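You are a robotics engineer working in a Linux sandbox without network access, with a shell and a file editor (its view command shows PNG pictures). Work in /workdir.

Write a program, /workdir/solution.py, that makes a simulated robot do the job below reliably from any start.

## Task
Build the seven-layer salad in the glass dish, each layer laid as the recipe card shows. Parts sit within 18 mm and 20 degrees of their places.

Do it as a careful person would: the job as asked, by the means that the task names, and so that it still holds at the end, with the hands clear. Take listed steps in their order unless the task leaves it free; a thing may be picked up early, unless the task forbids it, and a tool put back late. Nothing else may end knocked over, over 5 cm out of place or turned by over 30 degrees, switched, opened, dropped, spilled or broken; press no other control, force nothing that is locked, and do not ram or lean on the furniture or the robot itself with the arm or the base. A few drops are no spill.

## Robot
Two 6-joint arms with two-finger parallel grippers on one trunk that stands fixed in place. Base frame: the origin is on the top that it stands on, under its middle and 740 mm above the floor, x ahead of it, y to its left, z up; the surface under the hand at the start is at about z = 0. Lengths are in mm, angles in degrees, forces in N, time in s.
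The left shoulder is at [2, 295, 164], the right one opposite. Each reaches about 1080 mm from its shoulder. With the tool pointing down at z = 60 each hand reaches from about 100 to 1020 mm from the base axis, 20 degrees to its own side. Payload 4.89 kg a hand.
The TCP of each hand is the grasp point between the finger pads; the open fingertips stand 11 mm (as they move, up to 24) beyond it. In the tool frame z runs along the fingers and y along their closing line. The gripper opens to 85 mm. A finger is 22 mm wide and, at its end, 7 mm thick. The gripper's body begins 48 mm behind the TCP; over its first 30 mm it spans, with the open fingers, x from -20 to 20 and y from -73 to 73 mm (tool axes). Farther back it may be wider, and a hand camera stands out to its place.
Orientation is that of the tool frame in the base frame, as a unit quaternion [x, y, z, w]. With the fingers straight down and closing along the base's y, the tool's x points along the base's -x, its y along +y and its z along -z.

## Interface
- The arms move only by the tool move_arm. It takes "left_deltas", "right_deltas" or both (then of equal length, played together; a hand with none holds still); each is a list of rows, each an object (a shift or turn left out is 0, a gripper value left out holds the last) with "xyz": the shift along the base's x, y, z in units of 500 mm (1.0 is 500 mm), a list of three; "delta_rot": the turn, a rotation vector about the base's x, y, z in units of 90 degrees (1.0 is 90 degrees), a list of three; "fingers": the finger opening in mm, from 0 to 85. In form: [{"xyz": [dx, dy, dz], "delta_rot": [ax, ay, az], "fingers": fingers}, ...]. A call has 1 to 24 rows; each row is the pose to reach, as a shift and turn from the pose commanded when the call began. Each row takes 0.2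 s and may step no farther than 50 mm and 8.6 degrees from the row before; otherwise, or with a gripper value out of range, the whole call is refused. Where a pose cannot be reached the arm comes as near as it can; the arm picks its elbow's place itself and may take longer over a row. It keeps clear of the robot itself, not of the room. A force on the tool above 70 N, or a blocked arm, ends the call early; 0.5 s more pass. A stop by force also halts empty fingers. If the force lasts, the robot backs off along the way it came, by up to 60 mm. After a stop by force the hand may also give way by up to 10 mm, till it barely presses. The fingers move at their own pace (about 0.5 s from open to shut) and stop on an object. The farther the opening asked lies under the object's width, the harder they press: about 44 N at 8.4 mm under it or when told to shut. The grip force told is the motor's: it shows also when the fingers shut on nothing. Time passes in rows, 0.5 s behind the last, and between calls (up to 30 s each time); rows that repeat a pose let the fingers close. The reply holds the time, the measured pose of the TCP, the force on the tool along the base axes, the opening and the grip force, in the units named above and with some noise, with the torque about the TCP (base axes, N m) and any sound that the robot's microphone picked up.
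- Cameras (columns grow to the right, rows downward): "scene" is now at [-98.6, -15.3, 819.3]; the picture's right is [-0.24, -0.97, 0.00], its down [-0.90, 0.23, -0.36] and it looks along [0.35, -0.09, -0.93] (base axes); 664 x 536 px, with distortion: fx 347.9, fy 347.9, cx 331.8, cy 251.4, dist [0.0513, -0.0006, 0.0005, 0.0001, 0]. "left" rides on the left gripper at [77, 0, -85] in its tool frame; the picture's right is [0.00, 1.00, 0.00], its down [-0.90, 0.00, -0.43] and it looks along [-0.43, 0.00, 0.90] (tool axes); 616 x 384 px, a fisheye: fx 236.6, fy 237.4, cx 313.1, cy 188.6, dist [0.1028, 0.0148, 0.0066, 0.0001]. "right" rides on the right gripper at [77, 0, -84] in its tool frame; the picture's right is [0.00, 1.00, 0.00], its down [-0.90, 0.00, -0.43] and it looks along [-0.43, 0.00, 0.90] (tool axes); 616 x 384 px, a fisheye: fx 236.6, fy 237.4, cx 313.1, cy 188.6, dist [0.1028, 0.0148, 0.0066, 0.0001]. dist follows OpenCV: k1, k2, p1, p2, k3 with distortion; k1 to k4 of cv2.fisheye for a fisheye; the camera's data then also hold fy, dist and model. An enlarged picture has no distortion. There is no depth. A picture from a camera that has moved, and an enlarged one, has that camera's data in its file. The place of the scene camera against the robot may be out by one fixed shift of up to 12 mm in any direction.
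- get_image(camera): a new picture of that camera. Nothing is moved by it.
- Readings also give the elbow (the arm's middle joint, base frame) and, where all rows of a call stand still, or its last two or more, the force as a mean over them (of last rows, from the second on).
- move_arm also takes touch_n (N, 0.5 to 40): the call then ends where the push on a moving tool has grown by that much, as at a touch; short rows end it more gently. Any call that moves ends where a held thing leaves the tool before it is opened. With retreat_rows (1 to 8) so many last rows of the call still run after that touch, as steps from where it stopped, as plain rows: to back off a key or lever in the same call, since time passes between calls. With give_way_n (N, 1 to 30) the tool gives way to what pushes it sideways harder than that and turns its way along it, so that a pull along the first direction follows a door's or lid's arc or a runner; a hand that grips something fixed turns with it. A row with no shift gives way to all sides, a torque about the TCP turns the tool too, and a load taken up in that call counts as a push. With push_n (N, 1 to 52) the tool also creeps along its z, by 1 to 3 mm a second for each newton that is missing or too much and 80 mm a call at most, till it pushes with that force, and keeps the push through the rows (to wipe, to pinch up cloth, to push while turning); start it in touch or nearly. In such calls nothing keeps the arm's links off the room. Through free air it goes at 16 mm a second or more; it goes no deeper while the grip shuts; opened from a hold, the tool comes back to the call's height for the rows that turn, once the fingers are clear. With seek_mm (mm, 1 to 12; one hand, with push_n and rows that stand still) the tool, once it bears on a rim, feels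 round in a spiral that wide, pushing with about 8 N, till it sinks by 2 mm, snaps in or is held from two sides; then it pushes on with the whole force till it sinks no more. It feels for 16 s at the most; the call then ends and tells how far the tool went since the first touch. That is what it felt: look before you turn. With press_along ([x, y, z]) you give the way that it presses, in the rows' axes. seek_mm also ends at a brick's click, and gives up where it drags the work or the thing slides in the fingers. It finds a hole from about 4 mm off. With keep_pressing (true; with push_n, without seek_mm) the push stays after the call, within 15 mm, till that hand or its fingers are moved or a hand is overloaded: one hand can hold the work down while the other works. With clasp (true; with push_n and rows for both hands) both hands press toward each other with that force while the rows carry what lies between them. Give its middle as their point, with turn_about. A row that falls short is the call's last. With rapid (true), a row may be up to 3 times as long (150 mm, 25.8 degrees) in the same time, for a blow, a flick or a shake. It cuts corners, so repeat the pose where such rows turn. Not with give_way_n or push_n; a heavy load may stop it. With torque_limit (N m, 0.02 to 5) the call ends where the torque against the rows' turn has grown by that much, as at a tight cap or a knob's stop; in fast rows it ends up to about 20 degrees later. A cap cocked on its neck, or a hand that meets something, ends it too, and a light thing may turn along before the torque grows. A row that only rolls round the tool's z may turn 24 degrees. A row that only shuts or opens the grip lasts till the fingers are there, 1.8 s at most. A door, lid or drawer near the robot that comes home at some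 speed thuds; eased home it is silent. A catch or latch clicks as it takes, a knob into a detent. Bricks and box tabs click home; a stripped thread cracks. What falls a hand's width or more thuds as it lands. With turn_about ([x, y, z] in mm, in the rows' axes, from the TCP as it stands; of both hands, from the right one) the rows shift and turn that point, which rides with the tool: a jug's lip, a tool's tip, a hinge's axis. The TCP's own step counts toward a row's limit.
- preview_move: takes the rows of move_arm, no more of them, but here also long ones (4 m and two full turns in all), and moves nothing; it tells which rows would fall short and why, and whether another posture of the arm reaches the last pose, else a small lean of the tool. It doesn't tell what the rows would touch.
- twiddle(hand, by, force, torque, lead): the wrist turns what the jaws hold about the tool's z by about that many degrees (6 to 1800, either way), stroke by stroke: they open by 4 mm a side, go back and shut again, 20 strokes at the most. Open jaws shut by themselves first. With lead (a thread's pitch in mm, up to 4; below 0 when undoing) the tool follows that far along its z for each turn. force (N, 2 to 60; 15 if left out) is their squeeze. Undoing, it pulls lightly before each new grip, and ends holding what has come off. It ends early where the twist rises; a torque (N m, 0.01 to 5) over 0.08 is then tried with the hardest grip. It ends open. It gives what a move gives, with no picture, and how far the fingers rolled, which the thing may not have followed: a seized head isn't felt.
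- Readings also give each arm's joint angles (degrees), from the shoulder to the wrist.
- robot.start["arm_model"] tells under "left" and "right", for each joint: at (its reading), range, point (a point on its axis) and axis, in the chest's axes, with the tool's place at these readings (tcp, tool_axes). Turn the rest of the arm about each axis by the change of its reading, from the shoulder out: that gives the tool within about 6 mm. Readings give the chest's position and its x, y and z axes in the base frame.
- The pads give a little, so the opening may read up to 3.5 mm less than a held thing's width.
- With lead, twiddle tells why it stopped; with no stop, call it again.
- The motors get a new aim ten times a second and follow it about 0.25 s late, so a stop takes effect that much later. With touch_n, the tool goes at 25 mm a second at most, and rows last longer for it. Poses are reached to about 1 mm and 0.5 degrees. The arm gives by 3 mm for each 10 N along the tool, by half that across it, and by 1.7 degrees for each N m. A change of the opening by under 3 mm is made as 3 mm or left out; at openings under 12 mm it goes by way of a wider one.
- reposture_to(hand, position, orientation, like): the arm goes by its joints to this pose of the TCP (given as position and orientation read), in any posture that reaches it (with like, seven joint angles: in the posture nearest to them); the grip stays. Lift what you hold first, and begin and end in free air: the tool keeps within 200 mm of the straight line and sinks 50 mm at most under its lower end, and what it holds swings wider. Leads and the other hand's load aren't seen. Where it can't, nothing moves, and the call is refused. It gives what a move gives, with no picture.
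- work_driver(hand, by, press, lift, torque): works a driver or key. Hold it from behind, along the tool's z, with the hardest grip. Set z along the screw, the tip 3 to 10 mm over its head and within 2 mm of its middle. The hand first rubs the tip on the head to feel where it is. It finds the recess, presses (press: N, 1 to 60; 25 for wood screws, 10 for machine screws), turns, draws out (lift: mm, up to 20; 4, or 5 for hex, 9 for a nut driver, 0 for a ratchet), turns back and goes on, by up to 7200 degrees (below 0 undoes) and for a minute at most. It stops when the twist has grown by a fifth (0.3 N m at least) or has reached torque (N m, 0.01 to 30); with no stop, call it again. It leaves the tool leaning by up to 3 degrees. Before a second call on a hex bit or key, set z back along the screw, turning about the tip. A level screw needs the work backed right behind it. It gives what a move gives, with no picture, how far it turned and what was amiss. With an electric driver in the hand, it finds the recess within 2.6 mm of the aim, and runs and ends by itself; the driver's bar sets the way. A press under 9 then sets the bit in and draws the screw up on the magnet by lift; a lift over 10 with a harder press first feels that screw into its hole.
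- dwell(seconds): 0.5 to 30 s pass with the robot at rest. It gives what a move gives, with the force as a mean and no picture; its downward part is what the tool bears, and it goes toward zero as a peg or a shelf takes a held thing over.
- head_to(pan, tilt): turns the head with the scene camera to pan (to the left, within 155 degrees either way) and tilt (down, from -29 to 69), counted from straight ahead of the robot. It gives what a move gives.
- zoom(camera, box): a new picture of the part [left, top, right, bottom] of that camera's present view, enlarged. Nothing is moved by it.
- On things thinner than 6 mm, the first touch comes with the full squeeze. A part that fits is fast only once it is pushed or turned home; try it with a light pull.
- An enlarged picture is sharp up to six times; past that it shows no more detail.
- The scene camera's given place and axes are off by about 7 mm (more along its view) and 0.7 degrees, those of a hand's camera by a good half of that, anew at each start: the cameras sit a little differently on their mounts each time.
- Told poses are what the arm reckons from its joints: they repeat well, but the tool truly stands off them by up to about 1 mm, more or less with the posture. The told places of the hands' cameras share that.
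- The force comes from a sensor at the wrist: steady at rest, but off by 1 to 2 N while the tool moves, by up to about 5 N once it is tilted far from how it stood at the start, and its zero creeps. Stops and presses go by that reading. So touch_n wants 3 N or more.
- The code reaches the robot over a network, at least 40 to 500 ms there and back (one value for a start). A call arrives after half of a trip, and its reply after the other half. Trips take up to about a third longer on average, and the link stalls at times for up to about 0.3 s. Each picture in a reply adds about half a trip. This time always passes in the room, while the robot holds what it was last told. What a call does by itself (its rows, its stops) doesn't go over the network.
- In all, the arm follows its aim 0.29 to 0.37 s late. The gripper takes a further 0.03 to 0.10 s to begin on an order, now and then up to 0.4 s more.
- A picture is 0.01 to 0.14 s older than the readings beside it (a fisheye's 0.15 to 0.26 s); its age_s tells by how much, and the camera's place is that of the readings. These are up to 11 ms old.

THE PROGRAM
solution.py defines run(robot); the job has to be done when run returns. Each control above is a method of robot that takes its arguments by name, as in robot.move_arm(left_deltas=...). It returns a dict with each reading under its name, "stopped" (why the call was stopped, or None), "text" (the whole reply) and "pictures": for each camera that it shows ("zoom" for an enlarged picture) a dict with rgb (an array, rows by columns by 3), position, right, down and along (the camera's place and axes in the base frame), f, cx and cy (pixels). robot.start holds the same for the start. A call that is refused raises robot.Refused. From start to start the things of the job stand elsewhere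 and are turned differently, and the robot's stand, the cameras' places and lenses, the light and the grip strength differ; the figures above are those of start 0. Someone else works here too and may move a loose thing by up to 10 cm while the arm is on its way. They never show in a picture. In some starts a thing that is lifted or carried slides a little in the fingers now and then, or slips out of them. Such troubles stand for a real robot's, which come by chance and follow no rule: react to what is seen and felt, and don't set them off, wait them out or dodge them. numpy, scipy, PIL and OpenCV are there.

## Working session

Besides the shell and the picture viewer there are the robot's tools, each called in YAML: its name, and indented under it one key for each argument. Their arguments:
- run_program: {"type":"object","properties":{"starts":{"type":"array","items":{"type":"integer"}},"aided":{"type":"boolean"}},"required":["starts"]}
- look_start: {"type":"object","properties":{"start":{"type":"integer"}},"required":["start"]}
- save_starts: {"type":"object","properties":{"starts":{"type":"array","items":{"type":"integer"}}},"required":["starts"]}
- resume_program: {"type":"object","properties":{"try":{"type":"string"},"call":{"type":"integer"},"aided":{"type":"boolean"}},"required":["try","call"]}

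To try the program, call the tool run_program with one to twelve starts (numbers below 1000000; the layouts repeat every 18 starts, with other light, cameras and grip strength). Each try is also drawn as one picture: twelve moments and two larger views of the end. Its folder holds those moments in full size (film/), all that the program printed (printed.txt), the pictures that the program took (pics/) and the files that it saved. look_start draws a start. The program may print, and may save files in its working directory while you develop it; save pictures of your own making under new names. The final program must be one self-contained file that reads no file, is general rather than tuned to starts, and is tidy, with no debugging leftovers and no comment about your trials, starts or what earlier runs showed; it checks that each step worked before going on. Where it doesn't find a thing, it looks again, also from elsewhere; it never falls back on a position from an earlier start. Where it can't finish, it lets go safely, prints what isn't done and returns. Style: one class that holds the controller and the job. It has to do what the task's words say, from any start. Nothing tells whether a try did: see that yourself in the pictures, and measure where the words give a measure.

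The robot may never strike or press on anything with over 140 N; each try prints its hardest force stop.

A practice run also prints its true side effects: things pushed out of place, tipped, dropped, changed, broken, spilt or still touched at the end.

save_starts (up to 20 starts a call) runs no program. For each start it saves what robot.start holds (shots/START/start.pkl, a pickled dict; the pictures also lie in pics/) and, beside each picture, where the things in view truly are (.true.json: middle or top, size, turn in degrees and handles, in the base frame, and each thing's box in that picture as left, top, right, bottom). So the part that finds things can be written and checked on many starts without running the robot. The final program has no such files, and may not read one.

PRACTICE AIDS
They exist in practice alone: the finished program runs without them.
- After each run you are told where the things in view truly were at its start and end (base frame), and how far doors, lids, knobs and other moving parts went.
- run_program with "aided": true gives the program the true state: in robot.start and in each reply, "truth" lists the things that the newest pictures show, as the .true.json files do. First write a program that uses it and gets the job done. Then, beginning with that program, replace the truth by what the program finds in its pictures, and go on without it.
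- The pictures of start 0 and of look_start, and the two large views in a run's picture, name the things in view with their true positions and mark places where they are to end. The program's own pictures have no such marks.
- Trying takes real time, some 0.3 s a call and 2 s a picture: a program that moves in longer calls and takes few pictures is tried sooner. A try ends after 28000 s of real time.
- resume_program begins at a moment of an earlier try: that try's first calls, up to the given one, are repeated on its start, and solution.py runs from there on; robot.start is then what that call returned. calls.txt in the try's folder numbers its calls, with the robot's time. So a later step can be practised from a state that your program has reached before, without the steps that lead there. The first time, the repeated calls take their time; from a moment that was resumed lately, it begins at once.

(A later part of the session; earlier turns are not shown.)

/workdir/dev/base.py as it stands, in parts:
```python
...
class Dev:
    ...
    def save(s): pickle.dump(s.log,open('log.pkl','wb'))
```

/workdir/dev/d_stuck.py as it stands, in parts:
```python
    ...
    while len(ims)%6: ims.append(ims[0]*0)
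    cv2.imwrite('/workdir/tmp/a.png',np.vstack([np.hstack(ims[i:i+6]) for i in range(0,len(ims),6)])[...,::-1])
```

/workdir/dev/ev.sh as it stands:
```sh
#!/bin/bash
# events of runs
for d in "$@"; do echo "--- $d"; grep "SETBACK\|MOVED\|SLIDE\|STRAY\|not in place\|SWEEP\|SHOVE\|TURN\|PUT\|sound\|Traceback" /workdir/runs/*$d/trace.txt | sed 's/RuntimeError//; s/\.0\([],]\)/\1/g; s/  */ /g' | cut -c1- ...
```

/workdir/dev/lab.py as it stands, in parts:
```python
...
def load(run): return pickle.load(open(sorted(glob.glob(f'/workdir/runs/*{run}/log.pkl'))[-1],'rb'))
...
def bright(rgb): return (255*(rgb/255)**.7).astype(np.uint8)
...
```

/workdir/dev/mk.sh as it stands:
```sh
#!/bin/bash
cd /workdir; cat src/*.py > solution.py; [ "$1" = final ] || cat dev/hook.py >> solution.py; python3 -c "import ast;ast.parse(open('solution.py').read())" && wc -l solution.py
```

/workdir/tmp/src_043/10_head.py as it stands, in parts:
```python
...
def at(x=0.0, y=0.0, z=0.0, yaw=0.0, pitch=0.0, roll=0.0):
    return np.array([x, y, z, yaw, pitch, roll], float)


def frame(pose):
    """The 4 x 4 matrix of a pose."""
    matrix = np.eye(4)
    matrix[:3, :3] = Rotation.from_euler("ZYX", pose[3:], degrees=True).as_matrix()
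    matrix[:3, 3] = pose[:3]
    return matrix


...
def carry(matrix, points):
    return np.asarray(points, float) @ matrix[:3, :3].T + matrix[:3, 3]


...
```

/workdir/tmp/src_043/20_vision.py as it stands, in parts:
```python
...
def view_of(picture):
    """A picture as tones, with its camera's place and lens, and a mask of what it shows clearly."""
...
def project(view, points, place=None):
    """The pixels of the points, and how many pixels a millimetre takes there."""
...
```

```bash
cd /workdir/dev; sed -n 112,175p ../runs/045_start1150/trace.txt | grep -v 'preview' | cut -c1-260; ./ev.sh 043_start1150; ./ev.sh 045_start1141 045_start1133 045_start1151 045_start1154 045_start1157 045_start1158
```

```text
 320   401   fingers 20.4-> 20.9 0.0 [0.4, 0.1, 0.7] z 86.8
 325   406   dish True sup 0.94 at [ 235.5 -105.8   40.   -88.     0.     0. ] ERR [-0.5  0.2  0. ] yaw 0.0 tilt 0/0
 325   406   laid [-42.4   0.2  89.8]  ERR [-0.8  0.5  0.5] yaw -0.2 tilt 0/180
 325   406   laid [43.2  0.  89.9]  ERR [-1.   0.   0.5] yaw -0.1 tilt 0/0
 325   406 == pea pod left [ 227.5 -467.3   14.5  171.2   -2.6    0. ]
 331   412   inspect True  at [ 226.  -472.1   17.5  173.1    0.    -0. ] ERR [-0.   1.9 -0.5] yaw 0.1 tilt 0/0
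 339   412   plan4 none 0.4s
 361   426     move: stopped in row 11 (left hand): the force on the tool changed by as much as was asked; the commanded pose now lies on the row's line, as far along as the tool got [] {'left_contact_force': [0.2, 0.4, 1.0], 'right_contact_force': [0.2, -0.3,
 361   429     MOVED pea pod [226.0, -474.0, 17.0] 83.0 0 -> [237.0, -464.0, 17.0] 83.0 0 tcp [ 226.  -472.2   46. ] -> [ 237.8 -463.    46.2]
 363   430   SHOVE True  pea pod [ 226.  -472.1   17.5  173.1] by [11.8  9.3  0.   0. ]  ERR [ 0.8  1.2 -0.5] yaw 0.1 tilt 0/0
 364   432     move: None ['left hand out of reach, approached as far as the arm can: row 4 (row 4: joint 3 at its end (1 is at the shoulder); short by 21.0 mm and 0.0 '] {'left_contact_force': [0.5, -0.3, -0.3], 'right_contact_force': [0.2, -0.2, -0.1]}
 364   432   SETBACK RuntimeError('the left arm fell short')
 364   432 == pea pod left [ 237.8 -462.8   17.5  173.1    0.     0. ]
 370   438   inspect True  at [ 237.6 -462.7   17.5  173.2    0.    -0. ] ERR [ 0.6  1.3 -0.5] yaw 0.2 tilt 0/0
 371   438   plan4 [ 237.6 -462.7   38.5  173.2    0.     0. ] hold [ -0.   0. -21.   0.   0.   0.] open 35 0.0s
 376   447   fingers 35.4-> 36.0 0.0 [0.7, -0.7, 0.4] z 38.6
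 377   448   fingers 8.9-> 14.9 29.7 [0.7, 0.1, 0.4] z 38.8
 380   451   held [ -0.   0. -21.   0.   0.   0.] sup 0.00 w 14.9 f 29.1  ERR [0.7 0.5 0.3] yaw 0.3 tilt 0/0 m 0.96
 383   451   SETBACK RuntimeError('the pea pod cannot be brought to the dish')
 384   451   PUT DOWN [360.  280.   41.5   0.    0.    0. ]
 390   465   fingers 20.4-> 20.9 0.1 [-0.2, 0.1, 0.4] z 41.1
 396   478 == pea pod right [360.  279.7  17.5   0.5   0.    0. ]
 402   484   inspect True  at [360.4 279.4  17.5   0.5   0.   -0. ] ERR [ 0.4 -0.6 -0.5] yaw 0.5 tilt 0/0
 403   484   plan4 [360.4 279.4  38.5   0.5   0.    0. ] hold [  0.   0. -21.   0.   0.   0.] open 35 0.1s
 408   492   fingers 35.4-> 35.5 0.1 [-0.4, -0.3, 0.0] z 38.6
 409   493   fingers 8.9-> 14.9 30.9 [-0.5, -0.4, 0.1] z 38.6
 412   496   held [  0.   0. -21.   0.   0.   0.] sup 0.87 w 14.9 f 31.2  ERR [-0.4 -0.3 -0.2] yaw 0.3 tilt 0/0 m 0.98
 416   499   held [  0.   0. -21.   0.   0.   0.] sup 0.88 w 14.9 f 30.9  ERR [ 0.2  0.2 -0.7] yaw -0.2 tilt 0/0 m 0.98
 416   499   dish True sup 0.80 at [ 235.5 -105.8   40.   -88.     0.     0. ] ERR [-0.5  0.2  0. ] yaw 0.0 tilt 0/0
 420   504   held [  0.   0. -21.   0.   0.   0.] sup 0.90 w 14.9 f 31.3  ERR [ 0.  -0.1 -0.1] yaw -0.1 tilt 0/0 m 0.98
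 422   507   fingers 20.4-> 20.9 0.2 [-0.1, -0.1, -0.4] z 86.8
 427   512   dish True sup 0.78 at [ 235.5 -105.8   40.   -88.     0.     0. ] ERR [-0.5  0.2  0. ] yaw 0.0 tilt 0/0
 427   512   laid [-41.6   0.   90.5]  ERR [-0.9 -0.3  0.5] yaw 0.5 tilt 0/180
 427   512   laid [43.6  0.1 90. ]  ERR [-0.9 -0.4  0.5] yaw 0.1 tilt 0/0
 427   512   laid [ 0.2 -0.3 90.1]  ERR [-0.8 -0.   0.5] yaw 0.1 tilt 0/0
 427   512 == cheddar right [ 414.4 -480.    16.     0.9    0.    -0. ]
 433   518   inspect True  at [ 441.  -479.7   14.6    1.1   10.2    0.2] ERR [ 0.   0.3 -0.4] yaw 0.1 tilt 10/10
--- 043_start1150
 353 433 MOVED pea pod [226, -474, 17] 83.0 0 -> [235, -462, 17] 83.0 0 tcp [ 225.5 -472.2 46.1] -> [ 234.5 -460.4 46. ]
 355 435 SHOVE True pea pod [ 225.9 -472. 17.5 173. ] by [ 9. 12. 0. 0.] ERR [-0.1 2. -0.5] yaw 0.0 tilt 0/0
 375 456 SETBACK ('the pea pod cannot be brought to the dish')
 376 456 PUT DOWN [360. 280. 41.5 0. 0. 0. ]
--- 045_start1141
 95 141 MOVED cauliflower slice [414, 93, 18] 77.0 0 -> [343, 122, 18] 82.0 0 tcp [413.2 92. 81.1] -> [413.1 93.3 47.6]
 112 163 SETBACK ('the fingers missed the cauliflower')
 463 621 SETBACK ('the bacon slipped out')
 483 663 MOVED bacon rasher [273, -462, 4] 1.0 0 -> [342, -469, 4] -3.0 0 tcp [ 273.1 -458.1 32.4] -> [ 452.9 -458.5 28.5]
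 485 665 SHOVE True bacon [ 273.2 -461.8 4. -0.1] by [180. -0.2 0. 0. ] ERR [111.2 7. 0. ] yaw 2.9 tilt 0/0
 502 701 MOVED bacon rasher [342, -469, 4] -3.0 0 -> [322, -488, 4] -3.0 0 tcp [ 343.2 -469.1 29.8] -> [ 323.1 -487.5 29.8]
 504 703 SHOVE True bacon [ 343.1 -468.9 4. -2.8] by [-20.7 -18.8 0. 0. ] ERR [0.3 0.3 0. ] yaw 0.2 tilt 0/0
--- 045_start1133
 282 412 MOVED pea pod [320, -15, 5] -94.0 0 -> [344, -3, 5] -95.0 0 tcp [319.8 -16.3 34.5] -> [345.1 -4.1 34.3]
 284 414 SHOVE True pea pod [319.5 -16.3 5.5 -4.3] by [25.2 12.1 -0. 0. ] ERR [ 0.7 -1.2 -0.5] yaw 0.7 tilt 0/0
 514 644 SHOVE False bacon [183.2 474.6 4. 93.8] by [0. 0. 0. 0.] ERR [1.2 0.6 0. ] yaw -0.2 tilt 0/0
 568 644 SHOVE False stuck bacon [183.2 474.6 4. 93.8] by [0. 0. 0. 0.] ERR [1.2 0.6 0. ] yaw -0.2 tilt 0/0
 568 644 SETBACK ('the right hand has no free grip on the bacon')
 597 713 MOVED bacon rasher [183, 474, 4] 94.0 0 -> [178, 535, 4] 96.0 0 tcp [185.4 474.4 32.3] -> [180.2 553.9 31.9]
 599 715 SHOVE True bacon [181.5 474.2 4. 93.9] by [-5.5 79.8 0. 0. ] ERR [-1.9 19. 0. ] yaw -2.1 tilt 0/0
 617 742 PUT DOWN [366.4 310. 42.5 -0. 38. -0. ]
--- 045_start1151
 282 450 MOVED pea pod [320, -15, 5] -94.0 0 -> [345, -4, 5] -94.0 0 tcp [319.2 -16.4 34.8] -> [344.3 -5.3 34.7]
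 284 452 SHOVE True pea pod [319.3 -16.5 5.5 -4.3] by [25.2 12.1 0. 0. ] ERR [-0.4 -0.4 -0.5] yaw -0.3 tilt 0/0
 422 652 MOVED bacon rasher [324, -223, 16] -94.0 0 -> [393, -228, 16] -94.0 0 tcp [ 324. -223.3 82.6] -> [ 324.2 -222.7 50. ]
 439 676 SETBACK ('the fingers missed the bacon')
 509 738 SHOVE False bacon [182.7 475.2 4. 93.9] by [0. 0. 0. 0.] ERR [ 0.7 1.2 -0. ] yaw -0.1 tilt 0/0
 537 738 SHOVE False stuck bacon [182.7 475.2 4. 93.9] by [0. 0. 0. 0.] ERR [ 0.7 1.2 -0. ] yaw -0.1 tilt 0/0
 537 738 SETBACK ('the right hand has no free grip on the bacon')
 570 807 MOVED bacon rasher [183, 474, 4] 94.0 0 -> [177, 536, 4] 95.0 0 tcp [186.9 474.1 32.2] -> [181.3 554.3 31.9]
 572 809 SHOVE True bacon [183.4 474.1 4. 94.1] by [-5.8 79.8 0. 0. ] ERR [-0.3 17.9 0. ] yaw -0.9 tilt 0/0
 590 837 PUT DOWN [366.4 310. 42.5 -0. 38. 0. ]
--- 045_start1154
 40 69 MOVED iceberg slab [432, 343, 22] 51.0 11 -> [429, 345, 22] 51.0 0 tcp [436.8 339.5 45.4] -> [437.2 339.4 46.5]
 48 79 SETBACK ('the lettuce slipped out')
 304 429 SLIDE pea pod [ 0.5 0.3 -21.4] -> [ 30.7 20.3 -137.1] tilt 0 w 8.0 tcp [ 279. -160. 154.8]
 307 431 SETBACK ('the pea pod slipped out')
 360 504 SLIDE pea pod [ 0.2 -0.1 -20.9] -> [ -0.1 0. -23.8] tilt 0 w 14.8 tcp [339.1 58.1 184.8]
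 430 610 SLIDE cheddar slice [ -0.6 0.2 -20.4] -> [ 0.3 0.2 -23.1] tilt 1 w 48.5 tcp [310.2 -59.7 200.1]
--- 045_start1157
--- 045_start1158
 95 123 MOVED cauliflower slice [348, 200, 18] 170.0 0 -> [255, 162, 18] 170.0 0 tcp [349. 198.8 80.9] -> [349.1 198.9 47.5]
 112 142 SETBACK ('the fingers missed the cauliflower')
```

```bash
cd /workdir; ls dev tmp | tr '\n' ' ' | cut -c1-4000; echo; ls runs | cut -d_ -f1 | uniq -c | tr '\n' ' '; grep -l -i 'pea' dev/*.py | tr '\n' ' '
```

```text
dev: base.py collect.py d_cal.py d_ins.py d_ins2.py d_lay.py d_stuck.py data.py e_arr.py e_bac.py e_calls.py e_cauli.py e_colour.py e_creep.py e_expo.py e_expo2.py e_first.py e_free.py e_gr.py e_groove.py e_held.py e_held2.py e_held3.py e_hold.py e_inspect.py e_inspect2.py e_lift.py e_model.py e_mount.py e_noise.py e_plan.py e_rest.py e_rim.py e_rim2.py e_sh.py e_show.py e_slide.py e_slip.py e_stuck.py ed.py ev.sh fin.py hook.py lab.py mk.sh mont.py pv.py q.py reg.py replay.py rs.py stats.py t1.py t2.py tr.sh v1.py v2.py v3.py v4.py vt.py x_drag.py x_squeeze.py  tmp: a.png b.png bases.pkl e.py free.txt groove.pkl held.pkl m0.png m1.png m2.png mounts.pkl rest.pkl s.py solution_034.py src_020 src_024 src_028 src_030 src_032 src_034 src_043 stuck.txt t1.py 

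      1 002       1 003       1 004       1 005       1 006       1 007       6 009       1 010       4 011       4 012       4 013       1 014       8 015       1 016       1 017       8 018       1 019      11 020       1 021       1 022       1 023      12 024       1 025       1 026       1 027      12 028       1 029      12 030       1 031      12 032      12 033      12 034       4 035      12 041      12 042      12 043       1 044      12 045 dev/collect.py dev/e_model.py dev/fin.py dev/hook.py dev/lab.py dev/q.py dev/reg.py dev/rs.py dev/stats.py dev/t2.py dev/vt.py 
```

```bash
cd /workdir/dev; cat lab.py; cat fin.py; grep -n '== pea\|inspect' ../runs/045_start1150/trace.txt | sed -n 14,26p | cut -c1-200
```

```text
import sys,glob,pickle,time,os; sys.path.insert(0,'/workdir/dev'); from mont import *
exec(''.join(open(f).read() for f in sorted(glob.glob('/workdir/'+os.environ.get('SRC','src')+'/*.py')))+open('/workdir/dev/hook.py').read())
KINDS={k.name:k for k in (LETTUCE,CAULIFLOWER,ONION,CELERY,PEA,CHEDDAR,BACON,DISH,BOARD,CARD)}
def undump(o):
    if isinstance(o,list): return [undump(x) for x in o]
    if isinstance(o,dict) and '_kind' in o: return KINDS[o['_kind']]
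    if isinstance(o,dict) and '_rec' in o: return Record(**{'upturned':False,**{a:undump(b) for a,b in o['_rec'].items()}})
    return o.copy() if isinstance(o,(np.ndarray,dict)) else o
class Stub:
    Refused=ValueError
    def __init__(s,log,i): s.log=log; s.i=i; s.start=log['start']; s.truth=log['calls'][i][2].get('truth') or []
    def get_image(s,**k):
        c=dict(s.log['calls'][s.i][2]); c['pictures']={a:{**p,'rgb':cv2.imdecode(p['rgb'],1)} for a,p in c['pictures'].items()}; s.rgb=list(c['pictures'].values())[0]['rgb']; return c
    def preview_move(s,**k): return {'text':'every row is in reach'}
def load(run): return pickle.load(open(sorted(glob.glob(f'/workdir/runs/*{run}/log.pkl'))[-1],'rb'))
def restore(log,snap,call=None,cls=None):
    """controller as at the snapshot; robot.get_image gives the picture of `call` (1-based; default: the snapshot's last call)"""
    i=(call or snap['call'])-1; d=(cls or SaladMaker)(Stub(log,i))
    for n,k,c in log['calls'][:i+1]:
        if n=='move_arm': d.readings.update(c)
    for a,b in snap['state'].items(): setattr(d,a,undump(b))
    return d
def snap_at(log,call,tag=None): return [s for s in log['snaps'] if s['call']<=call and tag in(None,s['tag'])][-1]
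def truth(d,kind,near):
    T=[t for t in d.robot.truth if t['name']==NAMES[kind.name]]
    if not T: return None
    t=min(T,key=lambda t:np.linalg.norm(np.array(t['centre'])-near[:3])); p=at(*t['centre'],t['yaw']+(90 if kind is PEA else 0)); return p
def bright(rgb): return (255*(rgb/255)**.7).astype(np.uint8)
def draw(im,kind,pose,view,col=(255,0,255)):
    e=find_edges(kind,pose,view,3)
    for q,w,sh,m in zip(project(view,carry(frame(pose),e.points))[0],e.weight,e.shown,e.miss):
        if sh: cv2.circle(im,tuple((q*8).astype(int).tolist()),10,col if w>.5 and m<1.6 else (0,120,255),-1,cv2.LINE_AA,3)
    return im
# fin.py RUNGLOB : final true state of each run against the recipe (last sighting of each piece in the dish)
from lab import *
for f in sorted(sum((glob.glob(f'/workdir/runs/{g}*/log.pkl') for g in sys.argv[1:]),[])):
    log=pickle.load(open(f,'rb')); T=[c['truth'] for n,k,c in log['calls'] if c.get('truth')]
    if not T: continue
    dish=None; best={}
    for ts in T:
        for t in ts:
            if t['name']=='glass dish': dish=at(*t['centre'],t['yaw'])
        if dish is None: continue
        for k,S in RECIPE:
            for t in ts:
                if t['name']!=NAMES[k.name]: continue
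                own=compose(inverse(dish),at(*t['centre'],t['yaw']+(90 if k is PEA else 0)))
                if abs(own[0])<90 and abs(own[1])<55 and abs(own[2]-S[0][2])<4:
                    j=min(range(len(S)),key=lambda j:apart(S[j],own)); best[k.name,j]=(apart(S[j],own),wrap(own[3]-S[j][3],min(k.period,180) or 1e-6),t['tilt'])
    bad=[f'{k.name[:4]}{j}:'+(str(np.round(best[k.name,j]).astype(int).tolist()) if (k.name,j) in best else 'none') for k,S in RECIPE for j in range(len(S)) if (k.name,j) not in best or np.any(np.abs(best[k.name,j])>(7,7,7))]
    print(f.split('/')[-2],len(log['calls']),*bad)
148: 364   432 == pea pod left [ 237.8 -462.8   17.5  173.1    0.     0. ]
149: 370   438   inspect True  at [ 237.6 -462.7   17.5  173.2    0.    -0. ] ERR [ 0.6  1.3 -0.5] yaw 0.2 tilt 0/0
160: 396   478 == pea pod right [360.  279.7  17.5   0.5   0.    0. ]
161: 402   484   inspect True  at [360.4 279.4  17.5   0.5   0.   -0. ] ERR [ 0.4 -0.6 -0.5] yaw 0.5 tilt 0/0
175: 433   518   inspect True  at [ 441.  -479.7   14.6    1.1   10.2    0.2] ERR [ 0.   0.3 -0.4] yaw 0.1 tilt 10/10
187: 464   552   inspect True  at [119.8 204.9   4.  -29.7   0.   -0. ] ERR [-0.2  0.9 -0. ] yaw 0.3 tilt 0/0
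199: 495   585   inspect True  at [ 324.7 -405.7   16.   -88.9    0.    -0. ] ERR [-0.3 -0.7  0. ] yaw 0.1 tilt 0/0
```

```bash
cd /workdir/dev; cat > e_pea.py <<'E'
# crops of peas from hand pictures, upside-down ones in the left columns
from lab import *
ups,downs=[],[]
for run in sys.argv[1:]:
    log=load(run)
    for n,k,c in log['calls']:
        for cam,p in c['pictures'].items():
            if cam not in('left','right') or not c.get('truth'): continue
            if n!='get_image': continue
            rgb=cv2.imdecode(p['rgb'],1); v=view_of({**p,'rgb':rgb})
            for t in c['truth']:
                if t['name']!='pea pod': continue
                ctr=np.array(t['centre']); dist=np.linalg.norm(ctr-v.place[:3,3])
                if dist>200 or ctr[2]>30: continue
                pose=at(*ctr,t['yaw']+90)
                g=np.dstack(np.meshgrid(np.arange(-45,45,.25),np.arange(-16,16,.25),[0]))
                px=project(v,carry(frame(pose),g))[0]
                if px.min()<0 or px[...,0].max()>615 or px[...,1].max()>383: continue
                im=cv2.remap(bright(rgb),np.float32(px[...,0]),np.float32(px[...,1]),cv2.INTER_CUBIC)
                eye=carry(np.linalg.inv(frame(pose)),v.place[:3,3])
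                cv2.putText(im,f"{run[-4:]} t{t['tilt']} {eye.round().astype(int)}",(2,12),0,.4,(255,255,255))
                (downs if t['tilt']>90 else ups).append((dist,im))
ups.sort(key=lambda a:a[0]); downs.sort(key=lambda a:a[0]); print(len(ups),len(downs))
n=min(7,len(downs))
cols=[np.vstack([x[1] for x in downs[:n]]),np.vstack([x[1] for x in ups[:n]]),np.vstack([x[1] for x in ups[n:2*n]])]
from PIL import Image; Image.fromarray(np.hstack(cols)).save('/workdir/tmp/a.png')
E
python3 e_pea.py 045_start1150 045_start1132 043_start1150 043_start1147 042_start1132
```

```text
22 5
```

View /workdir/tmp/a.png

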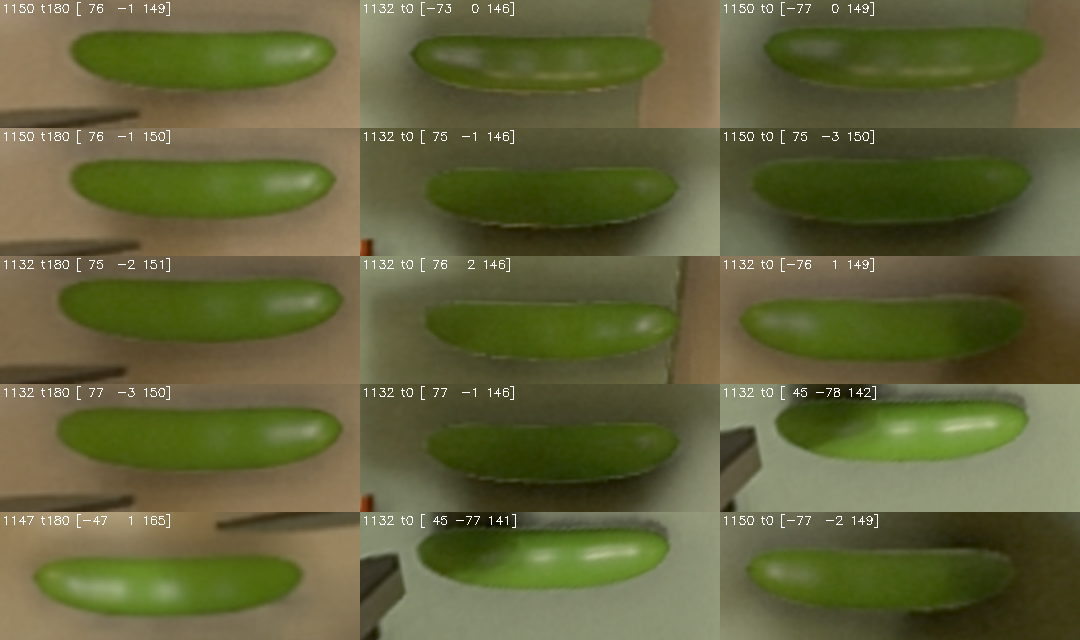

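```bash
cd /workdir; cp -r src tmp/src_045; dev/mk.sh final; grep -nE 'truth|open\(|pickle|import' solution.py; python3 -m pyflakes solution.py 2>&1 | head
```

```text
1391 solution.py
7:from functools import cache
8:from itertools import product
9:from types import SimpleNamespace as Record
11:import cv2
12:import numpy as np
13:from scipy.optimize import least_squares
14:from scipy.spatial import ConvexHull
15:from scipy.spatial.transform import Rotation
python3.13: No module named pyflakes
```

run_program:
  starts: [3006,3007,3008,3009,3010,3011,3012,3013,3014,3015,3016,3017]

```text
start 3006: the program ran to its end; ended at 587 s after 456 calls; force stops 0; side effects: none; picture: runs/046_start3006/film.png
truly, at the start (base frame, mm): glass dish middle [295.0, -99.0, 40.0], turned 160.0 degrees; iceberg slab middle [421.0, 281.0, 22.0], turned -70.0 degrees; cauliflower slice middle [370.0, 51.0, 18.0], turned 67.0 degrees; cauliflower slice middle [271.0, 55.0, 18.0], turned -111.0 degrees; onion slice middle [422.0, -232.0, 17.0], turned 1.0 degrees; onion slice middle [261.0, -249.0, 17.0], turned 60.0 degrees; celery stick middle [315.0, 192.0, 18.0], turned -91.0 degrees; celery stick middle [274.0, 277.0, 18.0], turned -89.0 degrees; pea pod middle [401.0, -441.0, 18.0], turned 177.0 degrees; pea pod middle [236.0, -374.0, 18.0], turned -58.0 degrees; pea pod middle [244.0, -458.0, 18.0], turned -80.0 degrees; cheddar slice middle [416.0, -329.0, 16.0], turned 160.0 degrees; bacon rasher middle [323.0, -410.0, 16.0], turned -89.0 degrees; bacon rasher middle [167.0, 154.0, 12.0], turned -172.0 degrees; recipe card middle [587.0, -51.0, 133.0], turned -94.0 degrees; prep board middle [317.0, -365.0, 6.0], turned -90.0 degrees
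truly, at the end (base frame, mm): glass dish middle [295.0, -99.0, 40.0], turned 160.0 degrees; iceberg slab middle [296.0, -99.0, 16.0], turned -20.0 degrees; onion slice middle [329.0, -111.0, 42.0], turned 40.0 degrees; onion slice middle [262.0, -87.0, 42.0], turned 40.0 degrees; celery stick middle [287.0, -116.0, 53.0], turned -20.0 degrees; celery stick middle [301.0, -82.0, 53.0], turned -20.0 degrees; pea pod middle [257.0, -83.0, 64.0], turned -20.0 degrees; pea pod middle [334.0, -114.0, 64.0], turned -20.0 degrees; pea pod middle [295.0, -99.0, 64.0], turned -20.0 degrees; cheddar slice middle [295.0, -99.0, 74.0], turned 160.0 degrees; bacon rasher middle [302.0, -82.0, 82.0], turned -20.0 degrees; bacon rasher middle [289.0, -115.0, 82.0], turned 160.0 degrees

start 3007: the program ran to its end; ended at 585 s after 460 calls; force stops 0; side effects: none; picture: runs/046_start3007/film.png
truly, at the start (base frame, mm): glass dish middle [230.0, 125.0, 40.0], turned -29.0 degrees; iceberg slab middle [405.0, 488.0, 21.0], turned 85.0 degrees; cauliflower slice middle [368.0, 291.0, 18.0], turned -98.0 degrees; cauliflower slice middle [304.0, 387.0, 18.0], turned 90.0 degrees; onion slice middle [395.0, -123.0, 17.0], turned -36.0 degrees; onion slice middle [264.0, -47.0, 17.0], turned -106.0 degrees; celery stick middle [306.0, 507.0, 18.0], turned -84.0 degrees; celery stick middle [242.0, 453.0, 18.0], turned -84.0 degrees; pea pod middle [299.0, -116.0, 18.0], turned -73.0 degrees; pea pod middle [243.0, -146.0, 18.0], turned -179.0 degrees; pea pod middle [245.0, -248.0, 18.0], turned -80.0 degrees; cheddar slice middle [359.0, -227.0, 16.0], turned -171.0 degrees; bacon rasher middle [318.0, -303.0, 12.0], turned 172.0 degrees;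 bacon rasher middle [162.0, 287.0, 13.0], turned 5.0 degrees; recipe card middle [569.0, 130.0, 133.0], turned -96.0 degrees; prep board middle [318.0, -154.0, 6.0], turned -90.0 degrees
truly, at the end (base frame, mm): glass dish middle [230.0, 125.0, 40.0], turned -29.0 degrees; iceberg slab middle [229.0, 126.0, 16.0], turned 150.0 degrees; cauliflower slice middle [199.0, 143.0, 32.0], turned -31.0 degrees; cauliflower slice middle [262.0, 107.0, 32.0], turned -30.0 degrees; onion slice middle [198.0, 142.0, 42.0], turned -135.0 degrees; celery stick middle [221.0, 109.0, 53.0], turned -29.0 degrees; celery stick middle [238.0, 140.0, 53.0], turned -29.0 degrees; pea pod middle [193.0, 145.0, 64.0], turned -29.0 degrees; pea pod middle [267.0, 103.0, 64.0], turned -29.0 degrees; pea pod middle [230.0, 124.0, 64.0], turned -29.0 degrees; cheddar slice middle [231.0, 127.0, 74.0], turned 151.0 degrees; bacon rasher middle [220.0, 109.0, 82.0], turned 151.0 degrees; bacon rasher middle [237.0, 141.0, 82.0], turned -29.0 degrees

start 3008: the program ran to its end; ended at 600 s after 454 calls; force stops 0; side effects: none; picture: runs/046_start3008/film.png
truly, at the start (base frame, mm): glass dish middle [342.0, 22.0, 40.0], turned -176.0 degrees; iceberg slab middle [431.0, 341.0, 22.0], turned 51.0 degrees; cauliflower slice middle [383.0, 153.0, 18.0], turned -34.0 degrees; cauliflower slice middle [246.0, 135.0, 18.0], turned 13.0 degrees; onion slice middle [402.0, -127.0, 17.0], turned -160.0 degrees; onion slice middle [309.0, -136.0, 17.0], turned -21.0 degrees; celery stick middle [323.0, 314.0, 18.0], turned -90.0 degrees; celery stick middle [269.0, 306.0, 18.0], turned -88.0 degrees; pea pod middle [239.0, -250.0, 18.0], turned -92.0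 degrees; pea pod middle [242.0, -304.0, 18.0], turned -84.0 degrees; pea pod middle [246.0, -357.0, 18.0], turned -76.0 degrees; cheddar slice middle [432.0, -280.0, 15.0], turned -76.0 degrees; bacon rasher middle [332.0, -403.0, 15.0], turned -87.0 degrees; bacon rasher middle [101.0, 133.0, 4.0], turned -149.0 degrees; recipe card middle [587.0, -10.0, 133.0], turned -90.0 degrees; prep board middle [312.0, -259.0, 6.0], turned -86.0 degrees
truly, at the end (base frame, mm): glass dish middle [342.0, 22.0, 40.0], turned -176.0 degrees; iceberg slab middle [342.0, 23.0, 16.0], turned 3.0 degrees; cauliflower slice middle [306.0, 21.0, 32.0], turned 2.0 degrees; cauliflower slice middle [378.0, 25.0, 32.0], turned 4.0 degrees; onion slice middle [378.0, 25.0, 42.0], turned -159.0 degrees; onion slice middle [305.0, 20.0, 42.0], turned -18.0 degrees; celery stick middle [343.0, 5.0, 53.0], turned -177.0 degrees; celery stick middle [341.0, 39.0, 53.0], turned -177.0 degrees; pea pod middle [301.0, 19.0, 64.0], turned 3.0 degrees; pea pod middle [385.0, 23.0, 64.0], turned 4.0 degrees; pea pod middle [343.0, 21.0, 64.0], turned 3.0 degrees; cheddar slice middle [342.0, 22.0, 74.0], turned 3.0 degrees; bacon rasher middle [342.0, 40.0, 82.0], turned -177.0 degrees; bacon rasher middle [345.0, 4.0, 82.0], turned -177.0 degrees

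start 3009: the program ran to its end; ended at 614 s after 475 calls; force stops 0; side effects: none; picture: runs/046_start3009/film.png
truly, at the start (base frame, mm): glass dish middle [289.0, 5.0, 40.0], turned -90.0 degrees; iceberg slab middle [437.0, 331.0, 22.0], turned -32.0 degrees; cauliflower slice middle [384.0, 150.0, 18.0], turned 159.0 degrees; cauliflower slice middle [289.0, 153.0, 18.0], turned -161.0 degrees; onion slice middle [441.0, -191.0, 14.0], turned -78.0 degrees; onion slice middle [330.0, -154.0, 17.0], turned 65.0 degrees; celery stick middle [328.0, 318.0, 18.0], turned -91.0 degrees; celery stick middle [273.0, 312.0, 18.0], turned -89.0 degrees; pea pod middle [226.0, -389.0, 18.0], turned 71.0 degrees; pea pod middle [245.0, -297.0, 18.0], turned -89.0 degrees; pea pod middle [270.0, -219.0, 18.0], turned -3.0 degrees; cheddar slice middle [437.0, -322.0, 15.0], turned -112.0 degrees; bacon rasher middle [324.0, -304.0, 16.0], turned -90.0 degrees; bacon rasher middle [89.0, 158.0, 4.0], turned 105.0 degrees; recipe card middle [593.0, -11.0, 133.0], turned -92.0 degrees; prep board middle [319.0, -258.0, 6.0], turned -91.0 degrees
truly, at the end (base frame, mm): glass dish middle [289.0, 5.0, 40.0], turned -90.0 degrees; iceberg slab middle [289.0, 4.0, 16.0], turned -90.0 degrees; cauliflower slice middle [290.0, 40.0, 32.0], turned -91.0 degrees; cauliflower slice middle [290.0, -31.0, 32.0], turned -90.0 degrees; onion slice middle [291.0, -33.0, 42.0], turned -97.0 degrees; celery stick middle [271.0, 5.0, 53.0], turned -90.0 degrees; celery stick middle [307.0, 4.0, 53.0], turned -90.0 degrees; pea pod middle [289.0, 4.0, 64.0], turned -90.0 degrees; pea pod middle [291.0, -39.0, 64.0], turned -90.0 degrees; pea pod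 middle [290.0, 46.0, 64.0], turned -90.0 degrees; cheddar slice middle [288.0, 5.0, 74.0], turned -90.0 degrees; bacon rasher middle [308.0, 5.0, 82.0], turned -90.0 degrees; bacon rasher middle [271.0, 4.0, 82.0], turned 90.0 degrees
Setback: the cheddar is no longer where it was seen.

start 3010: the program ran to its end; ended at 826 s after 489 calls; force stops 0; side effects: none; picture: runs/046_start3010/film.png
truly, at the start (base frame, mm): glass dish middle [174.0, -84.0, 40.0], turned 1.0 degrees; iceberg slab middle [355.0, 306.0, 21.0], turned 147.0 degrees; cauliflower slice middle [313.0, 80.0, 18.0], turned 156.0 degrees; cauliflower slice middle [198.0, 82.0, 18.0], turned -52.0 degrees; onion slice middle [373.0, -252.0, 17.0], turned -122.0 degrees; onion slice middle [247.0, -214.0, 13.0], turned -18.0 degrees; celery stick middle [253.0, 235.0, 18.0], turned -81.0 degrees; celery stick middle [200.0, 220.0, 18.0], turned -79.0 degrees; pea pod middle [191.0, -349.0, 18.0], turned -97.0 degrees; pea pod middle [218.0, -429.0, 18.0], turned 20.0 degrees; pea pod middle [238.0, -504.0, 18.0], turned 63.0 degrees; cheddar slice middle [352.0, -377.0, 16.0], turned -118.0 degrees; bacon rasher middle [269.0, -410.0, 16.0], turned -90.0 degrees; bacon rasher middle [76.0, 209.0, 4.0], turned 110.0 degrees; recipe card middle [537.0, -70.0, 133.0], turned -86.0 degrees; prep board middle [252.0, 187.0, 6.0], turned -80.0 degrees
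truly, at the end (base frame, mm): glass dish middle [174.0, -84.0, 40.0], turned 1.0 degrees; iceberg slab middle [174.0, -84.0, 16.0], turned -179.0 degrees; cauliflower slice middle [140.0, -85.0, 32.0], turned 0.0 degrees; cauliflower slice middle [210.0, -83.0, 32.0], turned 0.0 degrees; onion slice middle [137.0, -85.0, 42.0], turned 22.0 degrees; celery stick middle [175.0, -102.0, 53.0], turned 2.0 degrees; celery stick middle [175.0, -66.0, 53.0], turned 1.0 degrees; pea pod middle [133.0, -85.0, 64.0], turned 2.0 degrees; pea pod middle [217.0, -83.0, 64.0], turned 1.0 degrees; pea pod middle [175.0, -84.0, 64.0], turned 2.0 degrees; cheddar slice middle [174.0, -84.0, 74.0], turned -178.0 degrees; bacon rasher middle [174.0, -67.0, 82.0], turned -179.0 degrees; bacon rasher middle [175.0, -102.0, 82.0], turned -178.0 degrees

start 3011: the program ran to its end; ended at 699 s after 480 calls; force stops 0; side effects: none; picture: runs/046_start3011/film.png
truly, at the start (base frame, mm): glass dish middle [292.0, -61.0, 40.0], turned 15.0 degrees; iceberg slab middle [438.0, 307.0, 22.0], turned 82.0 degrees; cauliflower slice middle [429.0, 73.0, 18.0], turned 50.0 degrees; cauliflower slice middle [241.0, 93.0, 18.0], turned -104.0 degrees; onion slice middle [402.0, -239.0, 17.0], turned -67.0 degrees; onion slice middle [266.0, -278.0, 17.0], turned 141.0 degrees; celery stick middle [351.0, 118.0, 18.0], turned -94.0 degrees; celery stick middle [266.0, 229.0, 18.0], turned 75.0 degrees; pea pod middle [256.0, -345.0, 18.0], turned -102.0 degrees; pea pod middle [416.0, -378.0, 18.0], turned 15.0 degrees; pea pod middle [262.0, -483.0, 18.0], turned -8.0 degrees; cheddar slice middle [419.0, -490.0, 16.0], turned 145.0 degrees; bacon rasher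 middle [329.0, -411.0, 16.0], turned -95.0 degrees; bacon rasher middle [49.0, 250.0, 4.0], turned -52.0 degrees; recipe card middle [594.0, -39.0, 133.0], turned -92.0 degrees; prep board middle [327.0, 184.0, 6.0], turned -91.0 degrees
truly, at the end (base frame, mm): glass dish middle [292.0, -61.0, 40.0], turned 15.0 degrees; iceberg slab middle [293.0, -60.0, 16.0], turned 15.0 degrees; cauliflower slice middle [328.0, -51.0, 32.0], turned 14.0 degrees; cauliflower slice middle [258.0, -70.0, 32.0], turned 14.0 degrees; onion slice middle [326.0, -51.0, 42.0], turned -52.0 degrees; onion slice middle [256.0, -70.0, 42.0], turned 156.0 degrees; celery stick middle [287.0, -44.0, 53.0], turned -165.0 degrees; celery stick middle [297.0, -78.0, 53.0], turned 15.0 degrees; pea pod middle [333.0, -51.0, 64.0], turned 15.0 degrees; pea pod middle [251.0, -72.0, 64.0], turned 15.0 degrees; pea pod middle [293.0, -62.0, 64.0], turned 15.0 degrees; cheddar slice middle [291.0, -61.0, 74.0], turned -165.0 degrees; bacon rasher middle [287.0, -44.0, 82.0], turned -165.0 degrees; bacon rasher middle [295.0, -79.0, 82.0], turned 15.0 degrees
Setback: the celery slipped out.
Setback: the celery is no longer where it was seen.

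start 3012: the program ran to its end; ended at 687 s after 521 calls; force stops 0; side effects: none; picture: runs/046_start3012/film.png
truly, at the start (base frame, mm): glass dish middle [234.0, -50.0, 40.0], turned -97.0 degrees; iceberg slab middle [353.0, 335.0, 22.0], turned -99.0 degrees; cauliflower slice middle [348.0, 200.0, 18.0], turned 170.0 degrees; cauliflower slice middle [202.0, 158.0, 18.0], turned -133.0 degrees; onion slice middle [374.0, -225.0, 17.0], turned 128.0 degrees; onion slice middle [177.0, -251.0, 17.0], turned -56.0 degrees; celery stick middle [283.0, 288.0, 18.0], turned -99.0 degrees; celery stick middle [189.0, 296.0, 18.0], turned -133.0 degrees; pea pod middle [373.0, -295.0, 18.0], turned -96.0 degrees; pea pod middle [198.0, -351.0, 18.0], turned -87.0 degrees; pea pod middle [243.0, -450.0, 18.0], turned 82.0 degrees; cheddar slice middle [373.0, -410.0, 16.0], turned 78.0 degrees; bacon rasher middle [287.0, -272.0, 16.0], turned 88.0 degrees; bacon rasher middle [80.0, 142.0, 10.0], turned -171.0 degrees; recipe card middle [539.0, -17.0, 133.0], turned -90.0 degrees; prep board middle [271.0, -310.0, 6.0], turned -89.0 degrees
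truly, at the end (base frame, mm): glass dish middle [234.0, -50.0, 40.0], turned -97.0 degrees; iceberg slab middle [234.0, -50.0, 16.0], turned -97.0 degrees; cauliflower slice middle [238.0, -19.0, 32.0], turned -100.0 degrees; cauliflower slice middle [230.0, -87.0, 32.0], turned -99.0 degrees; celery stick middle [253.0, -52.0, 53.0], turned -98.0 degrees; celery stick middle [217.0, -47.0, 53.0], turned -97.0 degrees; pea pod middle [239.0, -8.0, 64.0], turned -97.0 degrees; pea pod middle [229.0, -92.0, 64.0], turned -97.0 degrees; pea pod middle [233.0, -50.0, 64.0], turned -97.0 degrees; cheddar slice middle [234.0, -49.0, 74.0], turned 83.0 degrees; bacon rasher middle [252.0, -51.0, 82.0], turned 83.0 degrees; bacon rasher middle [216.0, -46.0, 82.0], turned -97.0 degrees
Setback: the fingers missed the cauliflower.
Setback: the cheddar slipped out.

start 3013: the program ran to its end; ended at 633 s after 477 calls; force stops 0; side effects: none; picture: runs/046_start3013/film.png
truly, at the start (base frame, mm): glass dish middle [259.0, -26.0, 40.0], turned -10.0 degrees; iceberg slab middle [427.0, 229.0, 22.0], turned -67.0 degrees; cauliflower slice middle [414.0, 93.0, 18.0], turned 77.0 degrees; cauliflower slice middle [285.0, 136.0, 18.0], turned 10.0 degrees; onion slice middle [399.0, -187.0, 17.0], turned 141.0 degrees; onion slice middle [225.0, -207.0, 17.0], turned 97.0 degrees; celery stick middle [338.0, 257.0, 18.0], turned -91.0 degrees; celery stick middle [270.0, 333.0, 18.0], turned -107.0 degrees; pea pod middle [246.0, -296.0, 18.0], turned -96.0 degrees; pea pod middle [263.0, -347.0, 18.0], turned -76.0 degrees; pea pod middle [322.0, -231.0, 18.0], turned 179.0 degrees; cheddar slice middle [399.0, -355.0, 16.0], turned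 -91.0 degrees; bacon rasher middle [272.0, -460.0, 12.0], turned 7.0 degrees; bacon rasher middle [177.0, 287.0, 11.0], turned 45.0 degrees; recipe card middle [594.0, -45.0, 133.0], turned -90.0 degrees; prep board middle [319.0, -310.0, 6.0], turned -90.0 degrees
truly, at the end (base frame, mm): glass dish middle [259.0, -26.0, 40.0], turned -10.0 degrees; iceberg slab middle [258.0, -26.0, 16.0], turned -11.0 degrees; cauliflower slice middle [298.0, -33.0, 32.0], turned -12.0 degrees; cauliflower slice middle [223.0, -20.0, 32.0], turned -12.0 degrees; onion slice middle [223.0, -19.0, 42.0], turned 87.0 degrees; celery stick middle [255.0, -44.0, 53.0], turned -10.0 degrees; celery stick middle [261.0, -7.0, 53.0], turned 170.0 degrees; pea pod middle [300.0, -34.0, 64.0], turned -10.0 degrees; pea pod middle [258.0, -26.0, 64.0], turned -10.0 degrees; pea pod middle [218.0, -17.0, 64.0], turned -10.0 degrees; cheddar slice middle [260.0, -26.0, 74.0], turned -10.0 degrees; bacon rasher middle [261.0, -8.0, 82.0], turned -10.0 degrees; bacon rasher middle [255.0, -43.0, 82.0], turned -10.0 degrees

start 3014: the program ran to its end; ended at 692 s after 501 calls; force stops 0; side effects: none; picture: runs/046_start3014/film.png
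truly, at the start (base frame, mm): glass dish middle [261.0, 15.0, 40.0], turned -160.0 degrees; iceberg slab middle [409.0, 354.0, 22.0], turned -108.0 degrees; cauliflower slice middle [421.0, 138.0, 18.0], turned 78.0 degrees; cauliflower slice middle [264.0, 154.0, 18.0], turned -97.0 degrees; onion slice middle [425.0, -132.0, 17.0], turned 32.0 degrees; onion slice middle [272.0, -112.0, 14.0], turned 93.0 degrees; celery stick middle [328.0, 318.0, 18.0], turned -91.0 degrees; celery stick middle [272.0, 419.0, 17.0], turned -80.0 degrees; pea pod middle [327.0, -196.0, 18.0], turned 55.0 degrees; pea pod middle [246.0, -300.0, 18.0], turned -88.0 degrees; pea pod middle [237.0, -369.0, 18.0], turned 111.0 degrees; cheddar slice middle [436.0, -323.0, 16.0], turned 28.0 degrees; bacon rasher middle [325.0, -305.0, 16.0], turned -89.0 degrees; bacon rasher middle [131.0, 202.0, 4.0], turned -150.0 degrees; recipe card middle [590.0, 39.0, 133.0], turned -93.0 degrees; prep board middle [319.0, 270.0, 6.0], turned -90.0 degrees
truly, at the end (base frame, mm): glass dish middle [261.0, 15.0, 40.0], turned -160.0 degrees; iceberg slab middle [262.0, 15.0, 16.0], turned -161.0 degrees; cauliflower slice middle [295.0, 27.0, 32.0], turned 19.0 degrees; cauliflower slice middle [227.0, 2.0, 32.0], turned 18.0 degrees; onion slice middle [294.0, 27.0, 42.0], turned 52.0 degrees; onion slice middle [227.0, 3.0, 42.0], turned 83.0 degrees; celery stick middle [269.0, -1.0, 53.0], turned -160.0 degrees; celery stick middle [254.0, 32.0, 53.0], turned -160.0 degrees; pea pod middle [221.0, 1.0, 64.0], turned 20.0 degrees; pea pod middle [301.0, 29.0, 64.0], turned 19.0 degrees; pea pod middle [260.0, 15.0, 64.0], turned 20.0 degrees; cheddar slice middle [260.0, 12.0,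 74.0], turned 20.0 degrees; bacon rasher middle [256.0, 32.0, 82.0], turned -160.0 degrees; bacon rasher middle [267.0, -3.0, 82.0], turned -160.0 degrees
Setback: the fingers missed the bacon.

start 3015: the program ran to its end; ended at 717 s after 466 calls; force stops 0; side effects: none; picture: runs/046_start3015/film.png
truly, at the start (base frame, mm): glass dish middle [200.0, 17.0, 40.0], turned -3.0 degrees; iceberg slab middle [386.0, 435.0, 22.0], turned 21.0 degrees; cauliflower slice middle [339.0, 280.0, 18.0], turned -114.0 degrees; cauliflower slice middle [395.0, 178.0, 15.0], turned -9.0 degrees; onion slice middle [305.0, -114.0, 17.0], turned 22.0 degrees; onion slice middle [211.0, -115.0, 17.0], turned 123.0 degrees; celery stick middle [278.0, 368.0, 18.0], turned -91.0 degrees; celery stick middle [223.0, 362.0, 18.0], turned -89.0 degrees; pea pod middle [199.0, -223.0, 18.0], turned -91.0 degrees; pea pod middle [203.0, -277.0, 18.0], turned -83.0 degrees; pea pod middle [212.0, -351.0, 18.0], turned 34.0 degrees; cheddar slice middle [387.0, -341.0, 16.0], turned 35.0 degrees; bacon rasher middle [282.0, -276.0, 16.0], turned -84.0 degrees; bacon rasher middle [5.0, 193.0, 4.0], turned -103.0 degrees; recipe card middle [558.0, 99.0, 133.0], turned -90.0 degrees
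truly, at the end (base frame, mm): glass dish middle [200.0, 17.0, 40.0], turned -3.0 degrees; iceberg slab middle [200.0, 17.0, 16.0], turned -3.0 degrees; cauliflower slice middle [165.0, 19.0, 32.0], turned -5.0 degrees; cauliflower slice middle [238.0, 16.0, 32.0], turned -5.0 degrees; onion slice middle [165.0, 21.0, 42.0], turned 18.0 degrees; onion slice middle [236.0, 16.0, 42.0], turned 119.0 degrees; celery stick middle [203.0, 36.0, 53.0], turned -3.0 degrees; celery stick middle [200.0, 0.0, 53.0], turned -4.0 degrees; pea pod middle [158.0, 20.0, 64.0], turned -4.0 degrees; pea pod middle [243.0, 15.0, 64.0], turned -3.0 degrees; pea pod middle [201.0, 18.0, 64.0], turned -3.0 degrees; cheddar slice middle [200.0, 19.0, 74.0], turned -3.0 degrees; bacon rasher middle [201.0, 0.0, 82.0], turned -3.0 degrees; bacon rasher middle [201.0, 36.0, 82.0], turned 177.0 degrees
Setback: the cauliflower is no longer where it was seen.

start 3016: the program ran to its end; ended at 564 s after 465 calls; force stops 0; side effects: none; picture: runs/046_start3016/film.png
truly, at the start (base frame, mm): glass dish middle [293.0, 21.0, 40.0], turned -92.0 degrees; iceberg slab middle [428.0, 328.0, 22.0], turned 175.0 degrees; cauliflower slice middle [386.0, 178.0, 18.0], turned -70.0 degrees; cauliflower slice middle [303.0, 184.0, 18.0], turned -86.0 degrees; onion slice middle [347.0, -177.0, 17.0], turned -4.0 degrees; onion slice middle [398.0, -256.0, 17.0], turned 23.0 degrees; celery stick middle [328.0, 318.0, 18.0], turned -91.0 degrees; celery stick middle [273.0, 312.0, 18.0], turned -89.0 degrees; pea pod middle [276.0, -187.0, 18.0], turned 5.0 degrees; pea pod middle [239.0, -295.0, 18.0], turned -87.0 degrees; pea pod middle [263.0, -363.0,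 18.0], turned 173.0 degrees; cheddar slice middle [399.0, -395.0, 16.0], turned -67.0 degrees; bacon rasher middle [318.0, -299.0, 16.0], turned -88.0 degrees; bacon rasher middle [164.0, 134.0, 4.0], turned -100.0 degrees; recipe card middle [549.0, -62.0, 133.0], turned -89.0 degrees; prep board middle [319.0, 270.0, 6.0], turned -90.0 degrees
truly, at the end (base frame, mm): glass dish middle [294.0, 21.0, 40.0], turned -92.0 degrees; iceberg slab middle [294.0, 21.0, 16.0], turned 87.0 degrees; cauliflower slice middle [292.0, -14.0, 32.0], turned -93.0 degrees; cauliflower slice middle [295.0, 56.0, 32.0], turned -93.0 degrees; onion slice middle [295.0, 57.0, 42.0], turned -6.0 degrees; onion slice middle [292.0, -15.0, 42.0], turned 62.0 degrees; celery stick middle [276.0, 22.0, 53.0], turned -92.0 degrees; celery stick middle [313.0, 19.0, 53.0], turned -92.0 degrees; pea pod middle [295.0, 63.0, 64.0], turned -92.0 degrees; pea pod middle [291.0, -21.0, 64.0], turned -92.0 degrees; pea pod middle [295.0, 21.0, 64.0], turned -92.0 degrees; cheddar slice middle [294.0, 21.0, 74.0], turned -92.0 degrees; bacon rasher middle [312.0, 21.0, 82.0], turned -92.0 degrees; bacon rasher middle [277.0, 22.0, 82.0], turned -92.0 degrees
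Setback: the pea pod is no longer where it was seen.

start 3017: the program ran to its end; ended at 649 s after 489 calls; force stops 0; side effects: none; picture: runs/046_start3017/film.png
truly, at the start (base frame, mm): glass dish middle [251.0, -81.0, 40.0], turned -26.0 degrees; iceberg slab middle [438.0, 242.0, 22.0], turned -28.0 degrees; cauliflower slice middle [402.0, 107.0, 18.0], turned -20.0 degrees; cauliflower slice middle [267.0, 78.0, 18.0], turned -125.0 degrees; onion slice middle [366.0, -250.0, 17.0], turned -46.0 degrees; onion slice middle [227.0, -253.0, 17.0], turned 58.0 degrees; celery stick middle [328.0, 218.0, 18.0], turned -91.0 degrees; celery stick middle [235.0, 225.0, 18.0], turned -61.0 degrees; pea pod middle [245.0, -323.0, 18.0], turned -98.0 degrees; pea pod middle [328.0, -479.0, 18.0], turned 108.0 degrees; pea pod middle [253.0, -375.0, 18.0], turned -126.0 degrees; cheddar slice middle [396.0, -386.0, 16.0], turned -93.0 degrees; bacon rasher middle [322.0, -384.0, 16.0], turned -91.0 degrees; bacon rasher middle [146.0, 239.0, 4.0], turned -106.0 degrees; recipe card middle [595.0, -50.0, 133.0], turned -91.0 degrees; prep board middle [317.0, -339.0, 6.0], turned -92.0 degrees
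truly, at the end (base frame, mm): glass dish middle [251.0, -81.0, 40.0], turned -26.0 degrees; iceberg slab middle [251.0, -81.0, 16.0], turned -26.0 degrees; cauliflower slice middle [285.0, -98.0, 32.0], turned -28.0 degrees; cauliflower slice middle [219.0, -66.0, 32.0], turned -27.0 degrees; onion slice middle [284.0, -98.0, 42.0], turned -73.0 degrees; onion slice middle [219.0, -66.0, 42.0], turned 31.0 degrees; celery stick middle [260.0, -65.0, 53.0], turned -26.0 degrees; celery stick middle [244.0, -97.0, 53.0], turned -26.0 degrees; pea pod middle [287.0, -99.0, 64.0], turned -26.0 degrees; pea pod middle [214.0, -62.0, 64.0], turned -26.0 degrees; pea pod middle [250.0, -81.0, 64.0], turned -26.0 degrees; cheddar slice middle [252.0, -80.0, 74.0], turned -26.0 degrees; bacon rasher middle [259.0, -65.0, 82.0], turned -26.0 degrees; bacon rasher middle [243.0, -98.0, 82.0], turned -26.0 degrees
Setback: the celery slipped out.
Setback: the celery slipped out.
```

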